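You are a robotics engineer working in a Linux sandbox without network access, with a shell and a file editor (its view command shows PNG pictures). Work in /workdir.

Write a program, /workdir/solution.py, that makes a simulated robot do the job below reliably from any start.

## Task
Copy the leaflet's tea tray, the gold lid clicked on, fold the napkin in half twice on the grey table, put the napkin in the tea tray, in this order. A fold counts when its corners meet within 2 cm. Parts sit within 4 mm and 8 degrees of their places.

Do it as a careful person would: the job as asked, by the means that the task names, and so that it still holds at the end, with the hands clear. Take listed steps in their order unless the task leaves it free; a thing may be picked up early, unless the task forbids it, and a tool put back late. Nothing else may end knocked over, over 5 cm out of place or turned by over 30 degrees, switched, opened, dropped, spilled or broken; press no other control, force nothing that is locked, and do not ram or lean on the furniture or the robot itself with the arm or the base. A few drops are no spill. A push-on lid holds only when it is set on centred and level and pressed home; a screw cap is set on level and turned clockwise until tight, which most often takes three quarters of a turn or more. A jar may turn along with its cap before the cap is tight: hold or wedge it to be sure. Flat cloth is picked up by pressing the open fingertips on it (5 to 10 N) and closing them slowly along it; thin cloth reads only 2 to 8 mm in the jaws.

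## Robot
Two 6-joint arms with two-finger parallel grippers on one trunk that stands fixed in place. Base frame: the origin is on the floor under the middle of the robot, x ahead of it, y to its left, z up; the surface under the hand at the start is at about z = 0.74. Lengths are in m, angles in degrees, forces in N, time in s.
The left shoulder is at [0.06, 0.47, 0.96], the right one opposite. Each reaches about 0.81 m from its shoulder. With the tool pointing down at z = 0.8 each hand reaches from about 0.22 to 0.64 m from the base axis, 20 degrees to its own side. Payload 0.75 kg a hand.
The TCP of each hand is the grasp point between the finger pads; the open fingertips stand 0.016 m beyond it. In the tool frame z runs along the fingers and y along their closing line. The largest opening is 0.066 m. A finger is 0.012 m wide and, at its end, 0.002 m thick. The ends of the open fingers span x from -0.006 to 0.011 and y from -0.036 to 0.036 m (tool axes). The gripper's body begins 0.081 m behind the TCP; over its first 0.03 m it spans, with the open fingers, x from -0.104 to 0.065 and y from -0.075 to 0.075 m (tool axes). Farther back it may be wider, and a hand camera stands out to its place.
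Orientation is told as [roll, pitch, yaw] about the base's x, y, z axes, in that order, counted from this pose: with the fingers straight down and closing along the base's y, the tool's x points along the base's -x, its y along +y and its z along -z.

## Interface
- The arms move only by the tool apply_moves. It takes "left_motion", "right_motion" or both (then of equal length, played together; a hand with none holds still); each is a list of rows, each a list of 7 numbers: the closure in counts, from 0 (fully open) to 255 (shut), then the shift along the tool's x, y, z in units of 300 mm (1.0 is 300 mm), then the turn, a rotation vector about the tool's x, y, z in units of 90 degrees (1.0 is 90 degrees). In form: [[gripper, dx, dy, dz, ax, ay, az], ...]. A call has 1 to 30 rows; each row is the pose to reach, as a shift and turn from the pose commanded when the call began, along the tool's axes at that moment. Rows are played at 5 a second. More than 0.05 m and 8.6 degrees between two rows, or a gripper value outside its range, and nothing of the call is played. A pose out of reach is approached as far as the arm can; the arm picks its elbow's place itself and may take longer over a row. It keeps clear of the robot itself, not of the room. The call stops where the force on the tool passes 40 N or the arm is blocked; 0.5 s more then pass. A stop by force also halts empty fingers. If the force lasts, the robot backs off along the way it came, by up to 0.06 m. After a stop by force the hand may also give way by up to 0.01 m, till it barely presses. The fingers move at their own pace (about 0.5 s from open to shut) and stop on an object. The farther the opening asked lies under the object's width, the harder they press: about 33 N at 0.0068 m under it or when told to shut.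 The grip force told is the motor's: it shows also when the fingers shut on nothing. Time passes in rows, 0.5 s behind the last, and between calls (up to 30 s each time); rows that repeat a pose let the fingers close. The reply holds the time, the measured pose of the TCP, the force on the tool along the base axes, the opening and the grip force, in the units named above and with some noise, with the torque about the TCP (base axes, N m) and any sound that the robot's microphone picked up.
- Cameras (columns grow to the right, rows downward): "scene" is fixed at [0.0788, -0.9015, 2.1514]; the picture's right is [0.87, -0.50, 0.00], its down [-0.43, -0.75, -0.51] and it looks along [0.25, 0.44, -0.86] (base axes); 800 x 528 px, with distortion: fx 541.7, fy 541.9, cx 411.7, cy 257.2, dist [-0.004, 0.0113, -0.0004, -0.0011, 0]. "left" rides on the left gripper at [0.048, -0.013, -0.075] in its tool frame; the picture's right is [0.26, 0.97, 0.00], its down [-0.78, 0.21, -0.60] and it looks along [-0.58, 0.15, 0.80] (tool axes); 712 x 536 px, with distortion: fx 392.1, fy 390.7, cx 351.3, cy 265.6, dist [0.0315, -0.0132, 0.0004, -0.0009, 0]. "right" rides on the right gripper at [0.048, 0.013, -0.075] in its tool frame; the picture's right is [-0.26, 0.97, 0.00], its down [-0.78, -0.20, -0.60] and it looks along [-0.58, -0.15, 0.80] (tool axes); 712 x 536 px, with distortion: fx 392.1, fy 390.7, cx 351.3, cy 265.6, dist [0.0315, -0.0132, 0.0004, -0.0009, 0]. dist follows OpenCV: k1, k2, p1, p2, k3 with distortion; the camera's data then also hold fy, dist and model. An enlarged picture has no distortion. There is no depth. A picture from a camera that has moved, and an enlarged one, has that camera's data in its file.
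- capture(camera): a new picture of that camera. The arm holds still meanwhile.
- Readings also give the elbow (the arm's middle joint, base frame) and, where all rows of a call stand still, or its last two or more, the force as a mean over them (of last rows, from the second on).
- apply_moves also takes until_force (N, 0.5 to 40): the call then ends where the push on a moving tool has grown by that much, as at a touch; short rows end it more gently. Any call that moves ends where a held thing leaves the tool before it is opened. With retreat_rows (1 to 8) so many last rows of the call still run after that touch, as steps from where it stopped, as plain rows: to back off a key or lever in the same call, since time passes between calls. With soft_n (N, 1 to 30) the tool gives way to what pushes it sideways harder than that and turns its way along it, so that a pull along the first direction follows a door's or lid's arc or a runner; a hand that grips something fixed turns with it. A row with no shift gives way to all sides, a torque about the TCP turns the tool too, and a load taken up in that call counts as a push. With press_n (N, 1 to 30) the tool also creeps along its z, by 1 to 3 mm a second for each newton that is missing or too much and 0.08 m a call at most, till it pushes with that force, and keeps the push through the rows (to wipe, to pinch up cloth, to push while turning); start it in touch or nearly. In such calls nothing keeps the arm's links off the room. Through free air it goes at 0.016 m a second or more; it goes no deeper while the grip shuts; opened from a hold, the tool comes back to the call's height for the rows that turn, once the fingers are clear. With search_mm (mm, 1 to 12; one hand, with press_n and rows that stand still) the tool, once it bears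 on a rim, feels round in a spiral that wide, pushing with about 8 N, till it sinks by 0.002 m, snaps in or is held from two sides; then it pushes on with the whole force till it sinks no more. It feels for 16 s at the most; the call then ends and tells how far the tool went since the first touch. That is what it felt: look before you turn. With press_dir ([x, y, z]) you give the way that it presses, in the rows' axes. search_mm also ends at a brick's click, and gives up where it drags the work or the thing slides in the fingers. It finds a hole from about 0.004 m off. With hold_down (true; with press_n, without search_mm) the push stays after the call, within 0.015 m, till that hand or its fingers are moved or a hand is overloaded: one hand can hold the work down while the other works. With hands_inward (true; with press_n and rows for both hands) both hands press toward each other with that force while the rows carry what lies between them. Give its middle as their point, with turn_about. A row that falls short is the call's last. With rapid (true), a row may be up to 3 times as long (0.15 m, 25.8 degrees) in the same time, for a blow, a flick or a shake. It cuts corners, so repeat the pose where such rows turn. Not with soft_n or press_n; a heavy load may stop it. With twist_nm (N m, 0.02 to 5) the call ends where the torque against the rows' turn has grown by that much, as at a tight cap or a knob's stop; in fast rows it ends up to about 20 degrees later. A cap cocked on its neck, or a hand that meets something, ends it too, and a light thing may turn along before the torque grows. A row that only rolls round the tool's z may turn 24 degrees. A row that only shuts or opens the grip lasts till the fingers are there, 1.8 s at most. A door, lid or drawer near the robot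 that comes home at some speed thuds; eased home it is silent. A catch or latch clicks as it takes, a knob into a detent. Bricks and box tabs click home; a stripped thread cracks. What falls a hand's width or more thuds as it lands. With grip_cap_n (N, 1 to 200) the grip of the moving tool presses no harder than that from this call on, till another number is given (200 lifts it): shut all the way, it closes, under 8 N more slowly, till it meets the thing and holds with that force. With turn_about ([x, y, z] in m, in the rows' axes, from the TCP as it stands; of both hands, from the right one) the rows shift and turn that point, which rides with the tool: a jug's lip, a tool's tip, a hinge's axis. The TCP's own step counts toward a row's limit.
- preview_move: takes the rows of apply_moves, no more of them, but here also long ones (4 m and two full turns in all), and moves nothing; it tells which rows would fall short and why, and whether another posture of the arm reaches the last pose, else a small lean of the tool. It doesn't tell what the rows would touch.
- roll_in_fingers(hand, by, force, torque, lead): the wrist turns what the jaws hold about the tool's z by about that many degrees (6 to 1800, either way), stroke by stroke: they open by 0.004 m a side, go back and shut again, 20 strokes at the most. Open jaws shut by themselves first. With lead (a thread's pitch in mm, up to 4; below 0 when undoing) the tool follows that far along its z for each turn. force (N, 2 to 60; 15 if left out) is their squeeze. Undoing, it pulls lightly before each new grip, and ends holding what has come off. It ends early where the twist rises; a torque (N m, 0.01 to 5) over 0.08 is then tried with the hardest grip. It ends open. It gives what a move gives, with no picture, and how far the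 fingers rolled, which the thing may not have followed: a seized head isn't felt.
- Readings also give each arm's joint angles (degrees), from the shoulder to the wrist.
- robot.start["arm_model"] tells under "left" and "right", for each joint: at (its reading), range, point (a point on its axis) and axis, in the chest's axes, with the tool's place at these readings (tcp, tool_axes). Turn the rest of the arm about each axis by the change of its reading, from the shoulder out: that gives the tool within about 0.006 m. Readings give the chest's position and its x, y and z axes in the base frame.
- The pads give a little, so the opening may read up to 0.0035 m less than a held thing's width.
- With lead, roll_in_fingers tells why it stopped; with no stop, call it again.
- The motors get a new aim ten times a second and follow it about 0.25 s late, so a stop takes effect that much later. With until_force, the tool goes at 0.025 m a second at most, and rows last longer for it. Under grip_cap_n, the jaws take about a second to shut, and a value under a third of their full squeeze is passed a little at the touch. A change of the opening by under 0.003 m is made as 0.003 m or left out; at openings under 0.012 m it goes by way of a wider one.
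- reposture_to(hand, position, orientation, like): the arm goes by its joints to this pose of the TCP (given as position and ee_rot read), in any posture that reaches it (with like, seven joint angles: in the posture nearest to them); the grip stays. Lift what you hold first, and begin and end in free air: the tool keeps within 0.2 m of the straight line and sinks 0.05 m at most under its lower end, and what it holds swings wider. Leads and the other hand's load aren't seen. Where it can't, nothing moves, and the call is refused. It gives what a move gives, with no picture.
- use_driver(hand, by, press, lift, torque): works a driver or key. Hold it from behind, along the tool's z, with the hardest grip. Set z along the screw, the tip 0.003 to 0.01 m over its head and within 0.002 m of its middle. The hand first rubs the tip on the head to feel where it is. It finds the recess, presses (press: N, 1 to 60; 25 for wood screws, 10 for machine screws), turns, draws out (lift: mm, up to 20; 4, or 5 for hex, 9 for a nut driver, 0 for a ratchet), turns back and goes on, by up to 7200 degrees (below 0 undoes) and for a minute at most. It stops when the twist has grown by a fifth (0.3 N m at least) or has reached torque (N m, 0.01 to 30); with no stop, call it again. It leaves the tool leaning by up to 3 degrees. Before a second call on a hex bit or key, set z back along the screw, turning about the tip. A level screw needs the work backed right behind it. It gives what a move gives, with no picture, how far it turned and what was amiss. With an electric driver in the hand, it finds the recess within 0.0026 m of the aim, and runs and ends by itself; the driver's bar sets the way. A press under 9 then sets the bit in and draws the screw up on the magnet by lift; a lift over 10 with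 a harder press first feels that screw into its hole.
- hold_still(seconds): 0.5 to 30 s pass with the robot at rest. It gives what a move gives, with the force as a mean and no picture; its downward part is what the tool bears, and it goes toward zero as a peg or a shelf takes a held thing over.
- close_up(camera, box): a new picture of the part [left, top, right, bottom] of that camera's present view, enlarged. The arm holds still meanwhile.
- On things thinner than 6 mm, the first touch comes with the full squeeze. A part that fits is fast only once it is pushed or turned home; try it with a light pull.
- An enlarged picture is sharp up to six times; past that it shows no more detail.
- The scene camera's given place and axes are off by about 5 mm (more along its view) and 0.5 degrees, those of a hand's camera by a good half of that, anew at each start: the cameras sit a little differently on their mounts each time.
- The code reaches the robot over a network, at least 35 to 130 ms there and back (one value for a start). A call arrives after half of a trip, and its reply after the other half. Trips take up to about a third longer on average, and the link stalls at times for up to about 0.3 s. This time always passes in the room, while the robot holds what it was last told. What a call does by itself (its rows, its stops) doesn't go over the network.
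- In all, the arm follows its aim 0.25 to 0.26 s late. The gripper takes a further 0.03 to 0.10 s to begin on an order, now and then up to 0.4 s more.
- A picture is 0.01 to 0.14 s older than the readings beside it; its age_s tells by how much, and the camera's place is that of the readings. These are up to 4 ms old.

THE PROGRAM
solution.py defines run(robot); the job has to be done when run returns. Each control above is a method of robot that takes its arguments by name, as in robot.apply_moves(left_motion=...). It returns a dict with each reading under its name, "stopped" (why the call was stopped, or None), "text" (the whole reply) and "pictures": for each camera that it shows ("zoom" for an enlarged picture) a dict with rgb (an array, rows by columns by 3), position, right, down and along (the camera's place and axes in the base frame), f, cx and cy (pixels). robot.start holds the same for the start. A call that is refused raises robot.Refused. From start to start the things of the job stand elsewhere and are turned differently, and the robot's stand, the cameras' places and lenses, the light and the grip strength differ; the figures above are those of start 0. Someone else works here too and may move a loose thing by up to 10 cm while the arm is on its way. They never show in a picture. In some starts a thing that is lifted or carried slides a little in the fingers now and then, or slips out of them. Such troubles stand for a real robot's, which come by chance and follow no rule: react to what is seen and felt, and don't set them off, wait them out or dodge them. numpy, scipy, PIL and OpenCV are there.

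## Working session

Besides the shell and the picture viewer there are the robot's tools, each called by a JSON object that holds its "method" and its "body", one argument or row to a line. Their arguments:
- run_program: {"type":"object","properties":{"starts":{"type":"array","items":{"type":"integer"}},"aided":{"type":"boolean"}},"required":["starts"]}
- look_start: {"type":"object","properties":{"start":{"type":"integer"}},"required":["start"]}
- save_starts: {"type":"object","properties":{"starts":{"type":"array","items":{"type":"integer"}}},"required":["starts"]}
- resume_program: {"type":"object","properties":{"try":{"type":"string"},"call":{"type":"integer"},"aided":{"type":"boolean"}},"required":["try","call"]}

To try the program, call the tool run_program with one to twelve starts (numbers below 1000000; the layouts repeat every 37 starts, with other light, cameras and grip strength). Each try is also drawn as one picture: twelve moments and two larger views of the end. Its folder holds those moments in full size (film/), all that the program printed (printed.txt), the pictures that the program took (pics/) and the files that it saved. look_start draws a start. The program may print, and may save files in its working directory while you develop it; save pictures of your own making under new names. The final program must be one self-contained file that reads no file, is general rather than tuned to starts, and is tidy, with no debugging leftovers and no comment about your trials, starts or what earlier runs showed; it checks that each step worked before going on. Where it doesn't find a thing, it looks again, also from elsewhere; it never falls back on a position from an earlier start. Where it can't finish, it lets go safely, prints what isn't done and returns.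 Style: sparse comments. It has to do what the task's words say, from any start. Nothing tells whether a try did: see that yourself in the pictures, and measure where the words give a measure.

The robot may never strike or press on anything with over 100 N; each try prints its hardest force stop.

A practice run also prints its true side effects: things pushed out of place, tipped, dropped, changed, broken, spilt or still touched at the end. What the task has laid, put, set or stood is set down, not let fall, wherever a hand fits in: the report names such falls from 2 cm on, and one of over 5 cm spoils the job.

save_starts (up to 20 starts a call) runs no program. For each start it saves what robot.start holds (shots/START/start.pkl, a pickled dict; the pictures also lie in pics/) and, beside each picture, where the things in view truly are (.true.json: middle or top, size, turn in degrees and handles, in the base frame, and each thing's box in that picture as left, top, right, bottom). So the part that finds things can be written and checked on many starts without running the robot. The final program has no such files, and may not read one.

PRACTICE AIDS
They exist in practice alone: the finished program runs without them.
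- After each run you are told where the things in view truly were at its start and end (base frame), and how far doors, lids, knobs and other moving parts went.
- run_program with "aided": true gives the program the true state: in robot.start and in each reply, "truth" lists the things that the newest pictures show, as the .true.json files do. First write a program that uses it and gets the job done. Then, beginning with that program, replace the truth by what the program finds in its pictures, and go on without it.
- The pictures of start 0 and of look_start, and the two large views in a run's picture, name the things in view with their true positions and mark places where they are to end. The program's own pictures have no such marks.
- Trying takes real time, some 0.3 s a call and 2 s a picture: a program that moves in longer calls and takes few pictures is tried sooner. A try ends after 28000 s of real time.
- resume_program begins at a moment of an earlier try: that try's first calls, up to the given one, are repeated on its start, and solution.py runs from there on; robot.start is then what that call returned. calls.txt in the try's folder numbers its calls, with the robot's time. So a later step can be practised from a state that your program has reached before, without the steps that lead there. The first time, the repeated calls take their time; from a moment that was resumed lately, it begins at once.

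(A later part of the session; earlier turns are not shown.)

```bash
cd /workdir; cat src/f_run.py; cat dev/mk.sh; cat dev/t_c.py; cat dev/t_all.py; cat dev/util2.py; cat dev/p1.py
```

```text
def clear_hands(bench):
    for arm in bench.arms:
        try:
            if arm.held:
                bench.put_back(arm)
            arm.set_opening(FULL_OPENING)
            if arm.pose()[0][2] < 0.86:
                bench.back_off(arm, 0.06)
            bench.travel(arm, bench.rest_pose(arm))
        except (Trouble, arm.robot.Refused) as trouble:
            print(f"The {arm.side} hand could not be parked: {trouble}")


def run(robot):
    bench = Bench(robot)
    robot.bench = bench  #D
    napkin = Napkin(bench)
    steps = [("laying the tea tray", (bench.survey, napkin.find, bench.lay_tray)), ("the first fold", (napkin.fold_once,)),
             ("the second fold", (napkin.fold_again,)), ("putting the napkin in the tray", (napkin.put_in_tray,))]
    try:
        while steps:
            for action in steps[0][1]:
                action()
            steps.pop(0)
    except (Trouble, GiveUp, robot.Refused) as trouble:
        print(f"Not done: {', '.join(name for name, _ in steps)}, because {trouble}.")
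    clear_hands(bench)
#!/bin/bash
cd /workdir; (cat src/[a-e]_*.py; sed 's/^def run(robot)/def whole(robot)/' src/f_run.py; cat dev/rec.py dev/util2.py dev/$1.py) > solution.py; python -c "import ast;ast.parse(open('solution.py').read())"
def main(robot):
    k=variant(robot)
    f1=[(0,14,3,0),(0,14,5,-3),(0,14,7,0),(0,14,9,-3),(0,14,12,0),(0,14,5,0),(12,5,3,0),(12,5,5,-3),(12,5,7,0),(12,5,10,0),(12,2,3,-3),(12,2,6,0)][k]
    f2=[(40,9),(40,4),(55,6)][k%3]
    f3=[('X',12,30,0),('P',22,20,22),('X',20,30,0),('P',50,14,0),('X',12,50,0),('P',30,22,30),('X',20,50,0),('P',15,20,25),('X',28,40,0),('P',50,14,0),('X',16,40,0),('P',35,20,22)][k]
    V.update(drag1=f1[0]/1000,h1=f1[1]/1000,wipe=f1[2]/1000,m=f1[3]+1,drag=f2[0]/1000,h2=f2[1]/1000,mode=f3[0],stand=f3[1]/1000,gap=f3[2]/1000,back=f3[3]/1000,no_undo=1); LOG('VARIANT',(f1,f2,f3)); LOG('DL',V['dl']*1000)
    b=prepare(robot); N=Napkin(b)
    N.fold_once(); N.fold_again(); N.put_in_tray()
def main(robot):
    k=which(robot)
    V.update(dl=(.006,.010)[k%2],pre=(0,0,22)[k%3],push=(.014,.009)[k//2%2]); V.update([dict(stand=.05,gap=.014,back=.008),dict(stand=.04,gap=.02,back=.02)][k//4%2])
    LOG('VARIANT',[V[n] for n in('dl','pre','push','stand')]); LOG('DL',V['dl']*1000)
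    ROBOT[0]=robot; whole(robot)

def truth(robot,name): return [t for t in robot.truth if t['name']==name]
def zoom_at(robot,P,half):
    p=robot.start['pictures']['scene']; q=np.array([p['right'],p['down'],p['along']])@(np.array(P)-p['position'])
    c=q[:2]/q[2]*p['f']+[p['cx'],p['cy']]; h=max(half/q[2]*p['f'],44)
    c=np.clip(c,[1.5*h,h],[800-1.5*h,528-h])
    return robot.close_up(camera='scene',box=[int(c[0]-1.5*h),int(c[1]-h),int(c[0]+1.5*h),int(c[1]+h)])
LAYOUTS={0: [0.337, 0.706, 0.357, -0.218], 1: [0.383, 0.282, 0.285, -0.044], 2: [0.38, 0.452, 0.287, -0.018], 3: [0.279, 0.757, 0.284, -0.046], 4: [0.343, 0.239, 0.342, -0.083], 5: [0.309, 0.173, 0.34, -0.089], 6: [0.373, 0.188, 0.339, -0.097], 7: [0.354, 0.223, 0.284, -0.049], 8: [0.399, 0.237, 0.283, -0.051], 9: [0.244, 0.777, 0.283, -0.054], 10: [0.37, 0.194, 0.347, -0.059], 11: [0.317, 0.157, 0.268, -0.109], 12: [0.338, 0.34, 0.348, -0.044], 13: [0.395, 0.221, 0.348, -0.051], 14: [0.339, 0.701, 0.418, -0.235], 15: [0.345, 0.694, 0.267, -0.111], 16: [0.341, 0.7, 0.318, -0.153], 17: [0.318, 0.726, 0.333, -0.118], 18: [0.359, 0.214, 0.285, -0.041], 19: [0.46, 0.352, 0.339, -0.098], 20: [0.416, 0.328, 0.287, -0.024], 21: [0.352, 0.274, 0.346, -0.061], 22: [0.334, 0.252, 0.337, -0.104], 23: [0.359, 0.213, 0.344, -0.078], 24: [0.406, 0.316, 0.349, -0.041], 25: [0.398, 0.306, 0.35, -0.033], 26: [0.377, 0.179, 0.333, -0.116], 27: [0.365, 0.204, 0.33, -0.127], 28: [0.372, 0.191, 0.267, -0.111], 29: [0.357, 0.217, 0.344, -0.072], 30: [0.334, 0.253, 0.339, -0.095], 31: [0.381, 0.17, 0.324, -0.141], 32: [0.392, 0.359, 0.347, -0.054], 33: [0.343, 0.694, 0.392, -0.244], 34: [0.359, 0.288, 0.287, -0.028], 35: [0.286, 0.752, 0.279, -0.074], 36: [0.364, 0.205, 0.274, -0.091]}
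def which(robot): return min(LAYOUTS,key=lambda i:norm(np.array(robot.start['left_position'][:2]+robot.start['right_position'][:2])-LAYOUTS[i]))
SC12={12: (-0.3769, 1.0848), 49: (0.3934, -0.9767), 86: (-0.6427, 0.8131), 123: (0.0127, -1.225), 160: (-0.4568, 0.7088), 197: (0.0865, -1.0333), 234: (0.0844, -0.0973), 271: (0.0328, 0.0136), 308: (0.1175, -0.895), 345: (0.2874, -0.9891), 382: (0.1424, -0.6385), 419: (-0.1519, -0.9445)}
def variant(robot):
    if 'KK' in globals(): return KK
    p=robot.start['pictures'].get('scene',{'position':[0,0]})['position'][:2]; v=list(SC12.values())
    return min(range(len(v)),key=lambda i:norm(np.subtract(p,v[i])))
def spread(robot):
    k=own(robot); return None if k is None else int(1000*norm(k[:,None]-k).max())

def own(robot):
    t=truth(robot,'napkin'); return np.array(t[0]['own_corners']) if t and 'own_corners' in t[0] else None
ROBOT=[None]
def GAPS(tag):
    robot=ROBOT[0]; t=truth(robot,'napkin') if robot.truth else None
    if t and 'own_corners' in t[0]:
        k=np.array(t[0]['own_corners'])*1000; LOG(tag,'GAPS',str([(k[j]-k[i]).round().astype(int).tolist() for i,j in((0,3),(1,2),(0,1),(3,2))]).replace(', ',','),'S',int(norm(k[:,None]-k).max()),'top',t[0].get('top_z'))
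    else: LOG(tag)
def prepare(robot):
    b=Bench(robot); robot.bench=b; ROBOT[0]=robot; b.survey()
    b.park(b.right)
    b.travel(b.left,b.view_pose(b.left,at((.38,-.12),.74),.33,-10)); v=b.left.look(); f=v.fit_tray(b.tray.place,b.tray.axes,[.012,.012,.006,.02,.02,.03])
    if f.share>.48 and f.count>80: b.tray.seen(v,f); b.calibrate()
    LOG('left sees tray',round(f.share,2),f.count)
    return b
def M():
    k=own(ROBOT[0]) if ROBOT[0].truth else None
    return 4 if k is None else 500*(k[3,0]-k[0,0]+k[2,0]-k[1,0])
V=dict(li=.016,dl=.006,dr=.001,F=9,H=.033,lt=10,rt=10,stand=.038,gap=.02,wx=.086,push=.014,drag=.04,keep=0,drag1=0,h1=.005,wipe=.018,m=-1,mode='P',back=0,h2=.009); V['in']=.008
import re
def sub(f,a,b):
    s=open(f).read(); assert s.count(a)==1,(f,a,s.count(a)); open(f,'w').write(s.replace(a,b))
B,C,D,E,F=('src/'+n for n in('b_see.py','c_arm.py','d_job.py','e_cloth.py','f_run.py'))
```

```bash
cd /workdir; cat src/d_job.py
```

```text
PARTS_AREA, MIDDLE_AREA = ((0.2, 0.0), (0.84, 0.66)), ((0.2, -0.34), (0.74, 0.06))


def clearance(points, things):
    """The least distance from points to the things, taken as cylinders."""
    least = 1.0
    for thing in things:
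        offsets = points - thing.place
        z = offsets @ thing.axis
        out = np.sqrt(np.maximum((offsets ** 2).sum(-1) - z ** 2, 0)) - thing.kind.radius
        up = np.maximum(z - thing.kind.height, -z)
        least = min(least, np.where((out > 0) & (up > 0), np.hypot(out, up), np.maximum(out, up)).min())
    return least


class Held:
    """A part in the fingers, with its pose in the tool frame."""

    def __init__(self, kind, local):
        self.kind, self.local = kind, local

    def seen_from(self, tool):
        return Fit(*compose(tool, self.local), self.kind)

    def tool_for(self, place, axis, axes):
        """The tool's pose, as near the given axes as can be, that stands the part on a place."""
        axes = swing(axes @ self.local[1][:, 2], axis) @ axes
        return place - axes @ self.local[0], axes


class Seat:
    """A part's place in the tray's frame, how deep the part enters it, and the part that a lid is to sit on."""

    def __init__(self, spot, drop, base=None):
        self.spot, self.drop, self.base = spot, drop, base


class Bench:
    """The two arms and what they know of the table."""

    def __init__(self, robot):
        readings = dict(robot.start)
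        self.left, self.right = self.arms = [Arm(robot, readings, side) for side in ("left", "right")]
        self.tray = Thing(None)
        self.loose, self.placed, self.landmarks = [], [], [self.tray]
        self.napkin = None

    def calibrate(self):
        calibrate(self.arms, self.landmarks)

    def doubt(self, arm):
        """How far the tilt of the arm's camera may be off."""
        count = sum(1 if thing.kind else 3 for thing in self.landmarks for look in thing.looks if look[0] is arm)
        return 0.05 if count < 8 else 0.02

    def obstacles(self, but=None):
        return [thing for thing in self.loose + self.placed if thing is not but]

    def on_tray(self, point):
        return self.tray.place + self.tray.axes @ point

    def over_tray(self, points, margin=0.0):
        return np.all(abs((points - self.tray.place) @ self.tray.axes[:, :2]) < TRAY_HALF + margin, -1)

    def level(self, place):
        """The height of what lies under a place."""
        spot = (place - self.tray.place) @ self.tray.axes[:, :2]
        sunk = np.all((spot > BASIN[0]) & (spot < BASIN[1])) or norm(SOCKETS[:, :2] - spot).min() < 0.005
        return TABLE_Z + self.over_tray(place) * (TRAY_HEIGHT - SOCKET_DEPTH * sunk)

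    def free(self, pose, margin=0.01):
        """Whether the open hand at that pose keeps off the things, the tray and the robot's own body."""
        points = pose[0] + hand_points(FULL_OPENING) @ pose[1].T
        above_tray = np.all(points[self.over_tray(points, margin), 2] > TABLE_Z + TRAY_HEIGHT + margin)
        return above_tray and clearance(points, self.obstacles()) > margin and points[:, 0].min() > 0.165

    def route(self, arm, goal, margin=0.014):
        """The lowest way to a pose, up, across and down, that keeps the hand and its load off everything."""
        start, points = arm.pose(), hand_points(FULL_OPENING if arm.held is None else arm.read("opening"))
        if arm.held:
            points = np.vstack([points, arm.held.local[0] + body_points(arm.held.kind) @ arm.held.local[1].T])
        across = np.cross(unit(at(goal[0] - start[0], 0)), UP)
        middle = turn(turn_vector(goal[1] @ start[1].T) / 2) @ start[1]
        for lift in np.arange(0, 0.2, 0.015):
            for aside in (0, 0.05, -0.05, 0.1, -0.1):
                lows = [TABLE_Z + (0.022 if arm.held else 0.012) + 0.018 * self.over_tray(p, 0.05) - (points @ axes.T)[:, 2].min() + lift for p, axes in (start, goal)]
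                ends = [(at(p, max(p[2], *lows)), axes) for p, axes in (start, goal)]
                stops = [ends[0]] + [((ends[0][0] + ends[1][0]) / 2 + aside * across, middle)] * bool(aside) + [ends[1]]
                poses = arm.line(stops[1:], 0.02, stops[0])
                if all(arm.reaches(*pose) and pose[0][0] > 0.23 for pose in poses):
                    if clearance(np.vstack([p + points @ axes.T for p, axes in poses[1:-1] or poses]), self.obstacles()) > margin:
                        return stops[int(norm(ends[0][0] - start[0]) < 0.002):] + [goal] * bool(norm(ends[1][0] - goal[0]) > 1e-6)
        return None

    def travel(self, arm, goal):
        for _ in range(3):
            stops = self.route(arm, goal) or self.route(arm, goal, 0.002)
            if stops is None:
                place, axes = arm.pose()
                stops = [(at(place, max(place[2], 0.95)), axes), self.rest_pose(arm, 0.97), (at(goal[0], max(goal[0][2], 0.95)), goal[1]), goal]
            stopped = arm.move(*stops)["stopped"]
            self.check_hold(arm)
            if stopped:
                arm.resync()
            if not stopped or norm(arm.pose()[0] - goal[0]) < 0.012:
                return
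            if "reach" not in stopped and "left the tool" not in stopped:
                break
        raise Trouble(f"the {arm.side} arm was stopped on its way: {stopped}")

    @staticmethod
    def check_hold(arm):
        if arm.held and arm.read("opening") < arm.held.kind.width * 0.6 - 0.004:
            name, arm.held = arm.held.kind.name, None
            raise Slipped(f"the {name} slipped out")

    @staticmethod
    def rest_pose(arm, z=0.95):
        return np.array([0.42, 0.33 * arm.outward, z]), hand_axes(-20 * arm.outward)

    def other(self, arm):
        return self.right if arm is self.left else self.left

    def park(self, arm):
        if arm.pose()[0][1] * arm.outward < 0.25:
            self.travel(arm, self.rest_pose(arm))

    @staticmethod
    def back_off(arm, height):
        """Lifts the open hand to where it sees what lies under it."""
        place, axes = arm.pose()
        arm.open_to(FULL_OPENING)
        arm.move((place + height * UP - 0.03 * at(axes[:, 2], 0) - 0.012 * axes[:, 0], axes))
        arm.resync()

    @staticmethod
    def view_pose(arm, point, distance, swivel=0):
        """A pose from which the point shows clear of the fingers, from as straight above as the arm can."""
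        ray = unit(np.array([0.002, 0, 0.06]) - arm.camera[0])
        for lean in range(-18, 50, 4):
            axes = hand_axes(arm.bearing(point) + swivel, lean)
            place = point - axes @ (arm.camera[0] + distance * ray)
            if arm.reaches(place, axes, 0.01) and place[0] > 0.24:
                return place, axes
        return None

    def notice(self, view, low, high):
        """Enters the loose parts that a picture shows within an area."""
        doubt, wanted, seen = self.doubt(view.arm), list(PARTS), []
        for thing in self.placed:
            wanted.remove(thing.kind)
        z = TABLE_Z + SOCKET_DEPTH * self.over_tray(at(np.add(low, high) / 2, TABLE_Z), -0.02)
        for fit in view.find_parts(dict.fromkeys(wanted), low, high, z, doubt, self.placed, self.loose):
            if any(norm((fit.place - thing.place)[:2]) < 0.035 for thing in self.placed):
                continue
            same = [thing for thing in self.loose if thing.kind is fit.kind and thing not in seen]
            same.sort(key=lambda thing: norm((thing.place - fit.place)[:2]))
            known = same and any(look[0] is view.arm for look in same[0].looks)
            if same and norm((same[0].place - fit.place)[:2]) < 0.004 + 1.6 * doubt * norm(fit.place - view.eye) + 0.015 * (not known):
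                thing = same[0]
            else:
                if same and len(same) + sum(thing.kind is fit.kind for thing in seen) >= wanted.count(fit.kind):
                    self.loose.remove(same[0])
                thing = Thing(fit.kind, self.level(fit.place))
                self.loose.append(thing)
                self.landmarks.append(thing)
            thing.seen(view, fit)
            seen.append(thing)
        self.calibrate()
        return seen

    def search(self, arm, low, high, found, distance=0.36):
        """Looks over an area, from the pose that shows most that is unseen, till found() or all is seen."""
        if found():
            return True
        self.park(self.other(arm))
        arm.open_to(FULL_OPENING)
        cells = np.array([(x, y, TABLE_Z + 0.02) for x in np.arange(low[0], high[0], 0.025) for y in np.arange(low[1], high[1], 0.025)])
        need = np.ones(len(cells))
        poses = [self.view_pose(arm, cell, distance, swivel) for cell in cells[::1 + len(cells) // 65] for swivel in (-35, 0, 35)]
        poses = [pose for pose in poses if pose and self.free(pose) and pose[0][1] * arm.outward > -0.1]
        steep = [unit(compose(pose, arm.camera)[0] - cells)[:, 2] for pose in poses]
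        shown = [(arm.margins(pose, cells) > 0.03) * np.clip(3 * sine - 1.6, 0, 0.9) for pose, sine in zip(poses, steep)]
        for _ in range(10):
            if found() or not poses:
                break
            gains = np.array(shown) @ need
            best = int(np.argmax(gains))
            if gains[best] < 4:
                break
            need *= 1 - shown.pop(best)
            self.travel(arm, poses.pop(best))
            self.notice(arm.look(), low, high)
        return bool(found())

    def all_known(self):
        return len(self.loose) + len(self.placed) >= len(PARTS)

    def locate(self, kind):
        def found():
            return [thing for thing in self.loose if thing.kind is kind]

        tray_area = self.tray.place[:2] - TRAY_HALF, self.tray.place[:2] + TRAY_HALF
        for arm, area, distance in ((self.left, PARTS_AREA, 0.36), (self.right, MIDDLE_AREA, 0.3), (self.right, tray_area, 0.25),
                                    (self.left, PARTS_AREA, 0.22)):
            if self.search(arm, *area, found, distance):
                return min(found(), key=lambda thing: thing.place[1])
        raise GiveUp(f"the {kind.name} was not found standing on the table")

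    def find_tray(self):
        arm = self.right
        for point in ((0.45, -0.38), (0.5, -0.28), (0.5, -0.5), (0.38, -0.2), (0.58, -0.4)):
            self.travel(arm, self.view_pose(arm, at(point, TABLE_Z), 0.38))
            view = arm.look()
            fit = view.find_tray(self.doubt(arm))
            if fit and fit.share > 0.6 - 0.02 * len(self.placed) and fit.count > 200:
                break
        else:
            raise GiveUp("the tray was not found")
        if self.tray.looks and norm((fit.place - self.tray.place)[:2]) > 0.008:
            self.tray = Thing(None)
            self.landmarks.append(self.tray)
        self.tray.seen(view, fit)
        self.calibrate()
        for thing in self.placed:
            thing.place = self.on_tray(thing.spot)
        for offset, distance, swivel in (((0.08, -0.06), 0.22, -30), ((0.08, 0.09), 0.2, 25)):
            pose = self.view_pose(arm, self.on_tray(at(offset, TRAY_HEIGHT)), distance, swivel)
            if pose and self.free(pose):
                self.travel(arm, pose)
                self.see_tray(arm.look(), 2)

    def look_for_tray(self):
        """Finds the tray anew unless it still stands where it did."""
        self.right.open_to(FULL_OPENING)
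        self.travel(self.right, self.view_pose(self.right, self.on_tray([0.02, 0.06, TRAY_HEIGHT]), 0.25))
        if not self.see_tray(self.right.look(), 2):
            self.find_tray()

    def see_tray(self, view, slack=1.0):
        things = self.obstacles() + ([view.arm.held.seen_from(view.tool)] if view.arm.held else [])
        mark = self.tray.axes.T @ (view.tool[0] - self.tray.place) * [1, 1, 0]

        def edges(place, axes, eye):
            return tray_edges(place - axes @ mark, axes, eye)

        spread = np.array([0.003, 0.003, 0.002, 0.008, 0.008, 0.01]) * slack
        fit = view.fit(edges, self.on_tray(mark), self.tray.axes, spread, things, TRAY_TINT)
        fit.place = fit.place - fit.axes @ mark
        LOG(f"    tray fit {fit.share:.2f} {fit.count} {np.round((fit.place + fit.axes @ mark - self.on_tray(mark)) * 1000, 1)}")
        if fit.share < (0.45 if fit.count > 30 else 0.7) or fit.count < 16:
            return None
        if fit.count > 100:
            self.tray.seen(view, fit)
            self.calibrate()
        return fit

    @staticmethod
    def grasp_pose(kind, place, axes):
        return place + max(kind.grasp, 0.003 + 0.006 * norm(axes[:2, 2])) * UP - axes @ PINCH, axes

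    def grasp_costs(self, arm, kind, place, lean, opening, things):
        """For each heading at which the hand can hold the part at that place: (cost, heading)."""
        points, costs = hand_points(opening), []
        for swivel in range(-120, 121, 10):
            tool, axes = self.grasp_pose(kind, place, hand_axes(arm.bearing(place) + swivel, lean))
            if arm.reaches(tool, axes, 0.003) and arm.reaches(tool + 0.04 * UP, axes, 0.002):
                hand = tool + points @ axes.T
                room = clearance(np.vstack([hand, hand + 0.025 * UP, hand - 0.03 * axes[:, 2]]), things)
                if room > 0.001 and hand[points[:, 2] < 0, 2].min() > TABLE_Z + 0.008:
                    tight = max(0.016 - room, 0) / 0.003
                    straight = max(0.45 - inverse(arm.side, tool, axes)[4], 0) / 0.1
                    stretch = max(arm.span(tool, axes) - 0.57, 0) / 0.015 + 3 * (not arm.reaches(tool, axes, 0.008))
                    costs.append((tight ** 2 + straight ** 2 + stretch ** 2 + (swivel / 60) ** 2, arm.bearing(place) + swivel))
        return costs

    def plan(self, arm, thing, goals):
        """The hand's axes for taking the part, the goal to set it on, from a list of (place, cost), and the axes there."""
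        kind, things, best = thing.kind, self.obstacles(thing), None
        for lean in range(0, 51, 5):
            if best and best[0] < (lean / 14) ** 2:
                break
            takes = self.grasp_costs(arm, kind, thing.place, lean, min(kind.width + 0.02, FULL_OPENING), things)
            for place, cost in goals if takes else ():
                near = [other for other in things if norm((other.place - place)[:2]) > 0.01]
                for put, heading in self.grasp_costs(arm, kind, place, lean, kind.width + 0.006, near):
                    total = (lean / 14) ** 2 + min(takes)[0] + cost + put
                    if best is None or total < best[0]:
                        best = total, hand_axes(min(takes)[1], lean), place, hand_axes(heading, lean)
        return best and best[1:]

    def on_napkin(self, place):
        """How far inside the flat napkin's edges a place lies."""
        return cross(unit(np.roll(self.napkin, -1, 0) - self.napkin), place[:2] - self.napkin).min()

    def spots(self, but=None):
        """Free places between the arms where a part can wait for the right hand, with their costs."""
        spots = []
        for x in self.tray.place[0] - TRAY_HALF[0] + np.arange(0.012, 0.24, 0.02):
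            for y in np.arange(-0.15, 0.1, 0.015):
                place = at((x, y), TABLE_Z)
                room, inside = clearance(place[None] + 0.005 * UP, self.obstacles(but)), self.on_napkin(place)
                left, right = (max(norm((place - arm.shoulder)[:2]) - 0.55, 0) for arm in self.arms)
                if room > 0.07 and not self.over_tray(place, 0.05):
                    cost = (right / 0.025) ** 2 + 30 * max(0.13 - room, 0) + 30 * max(0.35 - x, 0) + 20 * (abs(inside) < 0.04) + 3 * (inside > 0)
                    spots.append((cost + (left / 0.04) ** 2, place + 0.0015 * (inside > 0) * UP, cost))
        return [spot[1:] for spot in sorted(spots, key=lambda spot: spot[0])[:30:2]]

    def puckers(self, kind, place):
        """Whether the part must not be pressed down: the gold lid's thin rim would gather the cloth into the fingers."""
        return kind is GOLD_LID and self.on_napkin(place) > -0.03 and not self.over_tray(place)

    def see_held(self, view, slack=1.0):
        held = view.arm.held
        guess = held.seen_from(view.tool)
        fit = view.fit_part(held.kind, guess.place, guess.axis, np.array([0.002, 0.002, 0.002, 0.04, 0.04, 0]) * slack)
        if fit.share < 0.5 and slack < 2:
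            self.see_held(view, 3)
        elif fit.share > 0.4:
            held.local = relative(view.tool, (fit.place, fit.axes))
        LOG(f"    held {held.kind.name} share {fit.share:.2f} n {fit.count} moved {np.round((fit.place - guess.place) * 1000, 1)} tilt {np.round(np.degrees(fit.axis[:2]), 1)}")

    def take(self, arm, thing, goals):
        """Picks the part up, and returns the goal and the hand's axes for setting it down."""
        kind = thing.kind
        arm.open_to(FULL_OPENING)
        for _ in range(4):
            plan = self.plan(arm, thing, goals)
            if not plan:
                raise Trouble(f"the {arm.side} hand cannot get at the {kind.name}")
            tool, axes = self.grasp_pose(kind, thing.place, plan[0])
            above = max(kind.height - kind.grasp + 0.022, 0.04) * UP - 0.03 * at(axes[:, 2], 0) - 0.012 * axes[:, 0]
            self.travel(arm, arm.drawn_in(tool + above, axes))
            arm.resync()
            expected = thing.place
            seen = self.notice(arm.look(), expected[:2] - 0.13, expected[:2] + 0.13)
            same = [other for other in seen if other.kind is kind and (other is thing or thing not in self.loose)]
            if not same:
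                self.loose = [other for other in self.loose if other is not thing]
                raise Trouble(f"the {kind.name} is not where it was")
            thing = same[0]
            LOG(f"  take {kind.name} {arm.side} lean {np.degrees(np.arccos(-axes[2, 2])):.0f} off {np.round((thing.last_seen()[0] - expected) * 1000, 1)}")
            hand = tool + hand_points(kind.width) @ axes.T
            if norm((thing.place - expected)[:2]) < 0.012 and clearance(hand, self.obstacles(thing)) > 0:
                self.loose.remove(thing)
                arm.origin = thing.last_seen()[0], axes
                self.grasp(arm, kind, *arm.origin)
                return plan[1:]
        raise Trouble(f"the {kind.name} does not stay put")

    def grasp(self, arm, kind, place, axes):
        rising = self.puckers(kind, place)
        tool, axes = self.grasp_pose(kind, place - 0.001 * rising * UP, axes)
        arm.open_to(kind.width + 0.02)
        over = tool + (kind.height - kind.grasp + 0.005) * UP
        arm.move((over, axes), step=0.015)
        arm.settle(over, axes, 0.0015, 2)
        arm.move((tool, axes), step=0.012)
        arm.settle(tool, axes, 0.0015, 2)
        if arm.pose()[0][2] - tool[2] > 0.003:
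            arm.move((tool, axes), step=0.003)
        if rising:
            arm.creep_up(2)
        shift, turned_axes = relative(arm.pose(), (place, np.eye(3)))
        LOG(f"    before closing {np.round((arm.pose()[0] - tool) * 1000, 1)} {rising}")
        arm.open_to(0)
        if rising:
            arm.creep_up(4)
        else:
            arm.set_opening(0)
        LOG(f"    opening {arm.read('opening')} miss {np.round(axes.T @ (arm.pose()[0] - tool) * 1000, 1)}")
        if abs(arm.read("opening") + 0.0015 - kind.width) > 0.005:
            raise Slipped(f"the grasp missed the {kind.name}")
        arm.held = Held(kind, (shift - [0, (shift + turned_axes[:, 2] * kind.grasp)[1], 0], turned_axes))
        arm.move((tool + 0.015 * UP, axes), step=0.01)
        self.check_hold(arm)

    def let_go(self, arm, kind, extra):
        """Opens a little, and lifts the hand clear of the part."""
        (place, axes), rise = arm.pose(), kind.height - kind.grasp + 0.008
        arm.relax()
        arm.set_opening(kind.width + extra)
        arm.held = None
        arm.move((place + rise * UP, axes), step=0.012)
        self.back_off(arm, max(0.022, 0.045 - rise))

    def set_down(self, arm, place, axes):
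        held = arm.held
        tool, axes = held.tool_for(place, UP, axes)
        self.travel(arm, (tool + 0.022 * UP, axes))
        self.see_held(arm.look())
        tool, axes = held.tool_for(place, UP, axes)
        arm.move((tool + 0.006 * UP, axes), (tool + (0.003 if self.puckers(held.kind, place) else -0.0025) * UP, axes), step=0.004)
        self.check_hold(arm)
        LOG(f"    set down {np.round((arm.pose()[0] - tool) * 1000, 1)} F {arm.read('wrist_force')}")
        thing = Thing(held.kind, self.level(place))
        thing.place = at(held.seen_from(arm.pose()).place, thing.z)
        self.let_go(arm, held.kind, 0.014)
        self.loose.append(thing)
        self.landmarks.append(thing)
        self.notice(arm.look(), place[:2] - 0.05, place[:2] + 0.05)

    def check_tray(self, arm, axes):
        """Looks from over the basin whether the tray still stands where it did."""
        for spot in ((-0.03, 0), (0, 0.06), (0, -0.06)):
            self.travel(arm, arm.drawn_in(*arm.held.tool_for(self.on_tray(at(spot, TRAY_HEIGHT + 0.022)), UP, axes)))
            view = arm.look()
            self.see_held(view)
            if self.see_tray(view, 2):
                return
        self.lose_tray(arm)

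    def lose_tray(self, arm):
        self.put_back(arm)
        self.find_tray()
        raise Trouble("the tray is not where it was")

    def see_seat(self, view, seat, part):
        """Where the seat shows past the part that is over it: by the part that it is on, or else by the tray."""
        if seat.base:
            fit = view.fit_part(seat.base.kind, seat.base.place, UP, [0.003, 0.003, 0.0015, 0.008, 0.008, 0], self.obstacles(seat.base) + [part])
            LOG(f"    base fit {fit.share:.2f} {fit.count} {np.round((fit.place - seat.base.place) * 1000, 1)}")
            return fit.place + fit.axis * (seat.spot - seat.base.spot)[2] if fit.share > 0.45 and fit.count > 24 else None
        fit = self.see_tray(view)
        return compose(view.arm.pose(), relative(view.tool, (fit.place + fit.axes @ seat.spot, fit.axes)))[0] if fit else None

    def lower_into(self, arm, seat, axes):
        held, goal, drop, shown = arm.held, self.on_tray(seat.spot), seat.drop, False
        tool, axes = held.tool_for(goal, UP, axes)
        self.travel(arm, (tool + (drop + 0.019) * UP, axes))
        for gap in (0.005, 0.003, 0.003):
            view = arm.look()
            self.see_held(view)
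            seen = self.see_seat(view, seat, held.seen_from(view.tool))
            if seen is not None:
                goal, shown = seen, True
            elif gap < 0.005 and not shown:
                self.lose_tray(arm)
            tool, axes = held.tool_for(goal, UP, axes)
            miss = held.seen_from(arm.pose()).place - goal
            LOG(f"    over seat {np.round(miss * 1000, 1)}")
            if gap < 0.005 and norm(miss[:2]) < 0.001:
                break
            arm.settle(tool + (drop + gap) * UP, axes, 0.0006)
            self.check_hold(arm)
        arm.move((tool - 0.004 * UP, axes), step=0.003)
        self.check_hold(arm)
        LOG(f"    seated {np.round((arm.pose()[0] - tool) * 1000, 1)} F {arm.read('wrist_force')}")
        if arm.pose()[0][2] - tool[2] > drop / 2:
            arm.feel([[arm.grip] + [0] * 6] * 3, press_n=10, search_mm=4, press_dir=(axes.T @ -UP).tolist())
            LOG(f"    searched {np.round((arm.pose()[0] - tool) * 1000, 1)}")

    @staticmethod
    def click_home(arm):
        for force in (14, 21, 28):
            if not arm.snapped:
                press({arm: force})
                LOG(f"    pressed {force} {arm.snapped} {np.round(arm.tips() * 1000, 1)} F {arm.read('wrist_force')}")

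    def press_on_top(self, arm, thing):
        top, axes = thing.place + thing.kind.height * UP, arm.pose()[1]
        arm.open_to(0.012)
        glide([{arm: (top + 0.02 * UP, axes)}, {arm: (top + 0.002 * UP, axes)}], 0.008)
        self.click_home(arm)
        self.back_off(arm, 0.045)

    def inspect(self, arm, kind, seat):
        """Where the part that was let go over its seat shows, or None; and how it lies off the seat, in the tray's frame."""
        view, mark, goal = arm.look(), Thing(kind).mark, self.on_tray(seat.spot)
        seen = self.see_seat(view, seat, Fit(goal, np.eye(3), kind))
        goal = goal if seen is None else seen
        view.update()
        beside = [other for other in self.obstacles() if norm((other.place - goal)[:2]) > 0.02]
        for slack in (1, 4):
            fit = view.fit_part(kind, goal, UP, np.array([0.002, 0.002, 0.003, 0.04, 0.04, 0]) * slack, beside)
            off = self.tray.axes.T @ (fit.place + fit.axes @ mark - goal) - mark
            LOG(f"    after {kind.name} share {fit.share:.2f} n {fit.count} off {np.round(off * 1000, 1)} tilt {np.round(np.degrees(fit.axis[:2]), 1)}")
            if fit.share > 0.45 and fit.count > 20:
                return fit, off
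        return None, None

    def seat(self, arm, seat, axes):
        """Sets the held part on its seat, and takes it up again as long as it does not sit there."""
        kind, arm.snapped = arm.held.kind, False
        self.check_tray(arm, axes)
        for again in range(4):
            try:
                self.lower_into(arm, seat, axes)
                if kind is GOLD_LID and arm.synced:
                    self.click_home(arm)
            except Slipped as trouble:
                print(trouble)
            self.let_go(arm, kind, 0.008)
            fit, off = self.inspect(arm, kind, seat)
            if fit is None or norm(off[:2]) > 0.02:
                raise Slipped(f"the {kind.name} is not on its seat")
            within = 0.003 + 0.001 * again if kind is POT_LID else 0.008
            if norm(off[:2]) < within and off[2] < 0.0045 and norm(fit.axis[:2]) < 0.12 or arm.snapped:
                thing = Thing(kind)
                thing.spot = seat.spot + np.clip(off, -0.001, 0.001) * [1, 1, 0]
                thing.place = self.on_tray(thing.spot)
                if kind is GOLD_LID and not arm.snapped:
                    self.press_on_top(arm, fit)
                if kind is not GOLD_LID or arm.snapped:
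                    self.placed.append(thing)
                    return thing
            if again < 3:
                self.grasp(arm, kind, fit.place, axes)
        raise GiveUp(f"the {kind.name} does not go home")

    def install(self, kind, seat):
        """Brings a part to its seat. If the right hand cannot reach it, the left one first sets it nearer."""
        for _ in range(10):
            thing, arm = self.locate(kind), self.right
            goals, where = [(self.on_tray(seat.spot), 0)], thing.place[:2]
            try:
                if norm((thing.place - arm.shoulder)[:2]) < 0.63 and self.plan(arm, thing, goals):
                    self.park(self.left)
                    return self.seat(arm, seat, self.take(arm, thing, goals)[1])
                self.park(arm)
                arm = self.left
                self.set_down(arm, *self.take(arm, thing, self.spots(thing)))
            except Trouble as trouble:
                print(trouble)
                if arm.held:
                    self.put_back(arm)
                if isinstance(trouble, Slipped):
                    where = arm.tips()[:2]
                    arm.set_opening(FULL_OPENING)
                    arm.move((arm.pose()[0] + 0.03 * UP, arm.pose()[1]))
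                    self.back_off(arm, 0.04)
                    self.notice(arm.look(), where - 0.13, where + 0.13)
                self.search(arm, where - 0.16, where + 0.16, self.all_known, 0.25)
        raise GiveUp(f"the {kind.name} is not in its place")

    def put_back(self, arm):
        self.set_down(arm, *arm.origin)

    def survey(self):
        for arm in self.arms:
            arm.resync()
        self.find_tray()
        self.search(self.left, *PARTS_AREA, lambda: self.all_known() and self.doubt(self.left) < 0.03)

    def lay_tray(self):
        sockets = [Seat(at(socket, TRAY_HEIGHT - SOCKET_DEPTH), SOCKET_DEPTH) for socket in SOCKETS]
        cup = self.install(CUP, sockets[0])
        self.install(CUP, sockets[1])
        self.install(STRAINER, Seat(cup.spot + 0.028 * UP, 0.026))
        pot = self.install(POT, sockets[2])
        caddy = self.install(CADDY, sockets[3])
        self.install(POT_LID, Seat(pot.spot + 0.068 * UP, 0.007, pot))
        self.install(GOLD_LID, Seat(caddy.spot + 0.056 * UP, 0.011, caddy))
```

```bash
cd /workdir; cat src/c_arm.py; cat dev/rec.py; sed -n 1,30p src/a_kin.py
```

```text
def hand_points(opening):
    """Points on the outside of the fingers, the camera and the gripper's body, in the tool frame."""
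    points = []
    for s in (0, 0.006, 0.012, 0.02, 0.03, 0.04, 0.052, 0.065, 0.08):
        for x in np.linspace(-0.0012 - 0.36 * s, 0.0086 + 0.205 * s, 3):
            points += [(x, side * (opening / 2 + y), 0.015 - s) for side in (1, -1) for y in (0.1 * s, 0.0023 + 0.42 * s)]
    points += [(x, y, -0.07) for x in (0.035, 0.05, 0.065) for y in (-0.03, -0.01, 0.01, 0.03)]
    points += [(x, y, -0.081) for x in np.linspace(-0.104, 0.03, 7) for y in np.linspace(-0.075, 0.075, 7)]
    points += [(0.065, y, z) for y in np.linspace(-0.06, 0.06, 5) for z in (-0.081, -0.11, -0.14)]
    return np.array(points)


def body_points(kind):
    a, z = (g.ravel() for g in np.meshgrid(np.linspace(0, 2 * np.pi, 12, endpoint=False), np.linspace(0, kind.height, 4)))
    return np.c_[kind.radius * np.cos(a), kind.radius * np.sin(a), z]


class Arm:
    """One arm, moved in calibrated coordinates, with its joints' sag and friction fed forward."""

    STILL = np.radians([0.025, 0.025, 0.035, 0.08, 0.08, 0.25])

    def __init__(self, robot, readings, side):
        self.robot, self.readings, self.side = robot, readings, side
        self.shoulder, self.outward = SHOULDER[side], 1 if side == "left" else -1
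        s = self.outward
        sight = np.array([[0.256 * s, 0.967, 0], [-0.7755, 0.205 * s, -0.597], [-0.577, 0.153 * s, 0.802]]).T
        self.camera = np.array([0.048, -0.013 * s, -0.075]), turn(turn_vector(sight))
        self.bias = np.zeros(6)
        self.greys, self.grey = [], np.array([145.0, 150.0, 150.0])
        self.grip, self.held, self.origin, self.snapped = 0.0, None, None, False
        self.aim, self.synced = None, False
        self.guess_aim()
        camera, share = View(robot.start["pictures"][side], self).fit_camera()
        if share > 0.6:
            self.camera = camera
        self.first = View(robot.start["pictures"][side], self)
        self.room = cv2.distanceTransform(self.first.clear.astype(np.uint8), cv2.DIST_L2, 3)

    def read(self, name):
        return self.readings[f"{self.side}_{name}"]

    def joints(self):
        axes = Rotation.from_euler("xyz", self.read("ee_rot"), degrees=True).as_matrix() @ DOWN_AXES
        return inverse(self.side, np.array(self.read("position")), axes)

    def pose(self):
        return forward(self.side, self.joints() + self.bias)

    def bearing(self, place):
        return np.degrees(np.arctan2(place[1] - self.shoulder[1], place[0] - self.shoulder[0]))

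    def span(self, place, axes):
        return norm(place - HAND * axes[:, 2] - self.shoulder)

    def reaches(self, place, axes, margin=0.0):
        if self.span(place, axes) > REACH - margin:
            return False
        q = inverse(self.side, place, axes)
        return bool(np.all(q > JOINT_LOW + 8 * margin) and np.all(q < JOINT_HIGH - 8 * margin))

    def drawn_in(self, place, axes):
        """The pose, pulled toward the shoulder if it is out of reach."""
        inward = at(unit((self.shoulder - place + HAND * axes[:, 2])[:2]), 0)
        for _ in range(300):
            if self.span(place, axes) < REACH - 0.001 and inverse(self.side, place, axes)[1] < JOINT_HIGH[1]:
                break
            place = place + 0.001 * inward
        return place, axes

    def tilted(self, tips, axes, toward, margin=0.004):
        """The fingertips' pose, tilted toward a direction as little as the reach needs."""
        pivot = np.cross(UP, at(toward, 0))
        turned = (turn(pivot * np.radians(angle)) @ axes for angle in sorted(range(-60, 61), key=abs))
        return tips, next((t for t in turned if self.reaches(tips - t @ PINCH, t, margin)), axes)

    def margins(self, pose, points):
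        """How far the points would show from the picture's border and the open fingers, at their own distance."""
        eye, axes = compose(pose, self.camera)
        local = (points - eye) @ axes
        spots = local[:, :2] / np.maximum(local[:, 2:], 0.01) * self.first.f + self.first.centre
        columns, rows = np.clip(spots, 0, np.array(self.room.shape[::-1]) - 1).astype(int).T
        return self.room[rows, columns] * norm(local) / self.first.f

    def note(self, reply):
        if "out of reach" in reply["text"]:
            reply["stopped"] = reply["stopped"] or "a pose was out of reach"
        self.snapped |= "snap" in str(reply.get("heard"))
        self.readings.update(reply)
        return reply

    def look(self):
        view = View(self.robot.capture(camera=self.side)["pictures"][self.side], self)
        view.note_grey()
        return view

    def guess_aim(self):
        q = self.joints()
        self.aim, self.synced = q + joint_slack(q)[0], False

    def resync(self):
        """Makes the commanded pose known again; only in free air."""
        if self.synced:
            return
        self.guess_aim()
        place, axes = forward(self.side, self.aim)
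        angles = Rotation.from_matrix(axes @ DOWN_AXES).as_euler("xyz", degrees=True)
        try:
            self.note(self.robot.reposture_to(hand=self.side, position=place.tolist(), orientation=angles.tolist(),
                                              like=self.read("joint angles")))
            self.synced = True
        except self.robot.Refused:
            pass

    def line(self, stops, step=0.036, start=None):
        """Poses along straight lines through the stops, one a row, slowing down at each stop."""
        place, axes = start or self.pose()
        poses = []
        for i, (goal, goal_axes) in enumerate(stops):
            rotation = turn_vector(goal_axes @ axes.T)
            count = int(np.ceil(max(norm(goal - place) / step, np.degrees(norm(rotation)) / 6.5) + 1e-6))
            shares = np.arange(1, count + 1) / count
            if norm(goal - place) / count > (0.004 if i == len(stops) - 1 else 0.016):
                shares = np.r_[0.35 / count, shares[:-1], 1 - 0.4 / count, 1 - 0.1 / count, 1]
            poses += [self.drawn_in(place + s * (goal - place), turn(s * rotation) @ axes) for s in shares]
            place, axes = goal, goal_axes
        return poses

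    def aims_for(self, poses, trim=False):
        q = self.joints()
        sag, band = joint_slack(q)
        lead = self.aim - q - sag
        excess = (lead - np.clip(lead, -band, band)) * trim
        aims, anchor, lead = [], q, np.zeros(6)
        for place, axes in poses:
            goal = inverse(self.side, place, axes) - self.bias
            moving = abs(goal - anchor) > self.STILL
            lead = np.where(moving, np.sign(goal - anchor), lead)
            anchor = np.where(moving, goal, anchor)
            sag, band = joint_slack(goal)
            aims.append(goal + sag + band * lead + excess * (excess * lead > 0))
        return aims

    def row_for(self, aim):
        shift, axes = relative(forward(self.side, self.aim), forward(self.side, aim))
        return [self.grip, *(shift / 0.3).tolist(), *(turn_vector(axes) / (np.pi / 2)).tolist()]

    def move(self, *stops, step=0.036, **options):
        return play({self: self.aims_for(self.line(stops, step))}, **options)

    def settle(self, place, axes, within=0.0007, tries=4):
        for _ in range(tries):
            if norm(self.pose()[0] - place) < within and norm(turn_vector(axes @ self.pose()[1].T)) < 0.012:
                break
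            play({self: self.aims_for(self.line([(place, axes)], 0.012), trim=True)})

    def creep_up(self, millimetres):
        place, axes = self.pose()
        play({self: self.aims_for([(place + step / 1000 * UP, axes) for step in range(1, millimetres + 1)])})

    def pressing_aim(self, force):
        """The aim at which the fingertips press straight down from where they are, driven by the shoulder alone."""
        q = self.joints()
        points, pivots = joint_axes(self.side, q + self.bias)
        sag, band = joint_slack(q)
        return q + sag - force * np.cross(pivots, self.tips() - points)[:, 2] / STIFFNESS + band * [0, 1, 0, 0, 0, 0]

    def tips(self):
        place, axes = self.pose()
        return place + axes @ PINCH

    def relax(self):
        """Stops pressing on whatever the hand touches."""
        q = self.joints()
        return play({self: [q + joint_slack(q)[0]]})

    def open_to(self, opening):
        self.grip = float(np.clip(255 * (1 - opening / FULL_OPENING), 0, 255))

    def set_opening(self, opening, **options):
        self.open_to(opening)
        return play({self: [self.aim]}, **options)

    def feel(self, rows, **options):
        """Plays rows under force control, after which the commanded pose is no longer known."""
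        reply = self.note(self.robot.apply_moves(**{f"{self.side}_motion": rows}, **options))
        self.guess_aim()
        return reply


def play(plans, **options):
    """Plays joint aims, a row each, for one arm or both."""
    arms = list(plans)
    steps = [np.array([arm.aim for arm in arms])]
    for i in range(max(len(aims) for aims in plans.values())):
        last, aims = steps[-1], np.array([plans[arm][min(i, len(plans[arm]) - 1)] for arm in arms])
        for count in range(1 + int(abs(aims - last).max() / 0.3), 99):
            between = np.linspace(last, aims, count + 1)
            changes = [relative(forward(arm.side, a[k]), forward(arm.side, b[k])) for k, arm in enumerate(arms) for a, b in zip(between, between[1:])]
            if all(norm(shift) < 0.047 and norm(turn_vector(axes)) < 0.14 for shift, axes in changes):
                break
        steps += list(between[1:])
    for begin in range(1, len(steps), 30):
        reply = send({arm: [aims[i] for aims in steps[begin:begin + 30]] for i, arm in enumerate(arms)}, **options)
        if reply["stopped"]:
            break
    return reply


def send(plans, openings=None, **options):
    """One call with the joint aims as they are, and with an opening for each row if these are given."""
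    rows = {f"{arm.side}_motion": [] for arm in plans}
    for arm, aims in plans.items():
        for i, aim in enumerate(aims):
            if openings is not None:
                arm.open_to(openings[i])
            rows[f"{arm.side}_motion"].append(arm.row_for(aim))
    reply = arm.note(arm.robot.apply_moves(**rows, **options))
    for arm, aims in plans.items():
        arm.aim = aims[-1]
        if reply["stopped"]:
            arm.guess_aim()
    return reply


def glide(stops, step):
    """Takes the fingertips of one hand, or of both in step, through stops: {arm: (fingertips, axes)}."""
    now = {arm: (arm.tips(), arm.pose()[1]) for arm in stops[0]}
    poses = {arm: [] for arm in now}
    for stop in stops:
        turns = {arm: turn_vector(stop[arm][1] @ now[arm][1].T) for arm in now}
        count = 1 + int(max(max(norm(stop[arm][0] - now[arm][0]) / step, np.degrees(norm(turns[arm])) / 4) for arm in now))
        shares = np.arange(1, count + 1) / count
        if stop is stops[-1]:
            shares = np.r_[shares[:-1], 1 - 0.4 / count, 1 - 0.1 / count, 1]
        for arm, (tips, axes) in now.items():
            for share in shares:
                turned = turn(share * turns[arm]) @ axes
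                poses[arm].append(arm.drawn_in(tips + share * (stop[arm][0] - tips) - turned @ PINCH, turned))
        now = stop
    return play({arm: arm.aims_for(poses[arm]) for arm in poses})


def press(forces):
    """Presses the fingertips straight down where they touch."""
    aims = {arm: arm.pressing_aim(force) for arm, force in forces.items()}
    return play({arm: [*np.linspace(arm.aim, aim, 4)[1:], aim] for arm, aim in aims.items()})


import pickle, traceback
def LOG(*a): print(*a)
class Recorder:
    def __init__(s,robot):
        s.r=robot; s.start=robot.start; s.Refused=robot.Refused; s.last=dict(robot.start); s.log=[]; s.truth=robot.start.get('truth'); s.n=0; s.bench=None
        s.add('start',{},robot.start)
    def add(s,name,kw,r):
        d=dict(r); d['pictures']={c:dict(p,rgb=cv2.imencode('.png',p['rgb'])[1].tobytes()) for c,p in (r.get('pictures') or {}).items()}
        if s.bench: d['arms']={a.side:(a.bias.copy(),a.camera,a.grey,a.held and (a.held.kind.name,a.held.local)) for a in s.bench.arms}
        d['n']=s.n
        s.log.append((name,kw,d,{k:v for k,v in s.last.items() if k not in('pictures','text','truth','arm_model')}))
    def __getattr__(s,name):
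        def f(**kw):
            s.n+=1
            r=getattr(s.r,name)(**kw); s.add(name,kw,r)
            if 'left_position' in r: s.last=r
            if r.get('truth'): s.truth=r['truth']
            if r.get('stopped'): LOG('   call',s.n,'STOPPED',r['stopped'])
            for x in r.get('text','').split('\n'):
                if 'out of reach' in x or 'leant' in x: LOG('   call',s.n,'SHORT',x)
            for k in r:
                if 'sound' in k or 'heard' in k: LOG('   call',s.n,k,r[k])
            return r
        return f
    def mark(s,tag,data): s.log.append(('mark',tag,{'data':data},{}))
    def save(s): pickle.dump(s.log,open('log.pkl','wb'))
def run(robot):
    global LOG
    rec=Recorder(robot); out=open('log.txt','w')
    def LOG(*a): print('[%d %.0f]'%(rec.n,rec.last['time']),*a,file=out,flush=True)
    try: main(rec)
    except Exception: LOG(traceback.format_exc()); print(traceback.format_exc()[-600:])
    finally: rec.save()
import cv2
import numpy as np
from scipy.optimize import least_squares
from scipy.spatial.transform import Rotation

UP = np.array([0.0, 0.0, 1.0])
DOWN_AXES = np.diag([-1.0, 1.0, -1.0])
SHOULDER = {"left": np.array([0.06, 0.47, 0.96]), "right": np.array([0.06, -0.47, 0.96])}
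UPPER_ARM, FOREARM, HAND = np.array([0.0595, 0.0, 0.3]), 0.3, 0.2
JOINT_LOW = np.radians([-170, -100, 14, -170, 8, -170])
JOINT_HIGH = np.radians([170, 68, 172, 170, 122, 170])
REACH, FULL_OPENING = 0.598, 0.066
BIAS_SPREAD = 0.03
STIFFNESS = np.array([216.0, 216, 216, 72, 72, 72])
PINCH = np.array([0.0035, 0.0, 0.015])


class Trouble(Exception):
    """A step did not work, and may be tried again."""


class Slipped(Trouble):
    """A part is neither in the fingers nor where it should be."""


class GiveUp(Exception):
    """The job cannot be finished."""


def norm(v):
```

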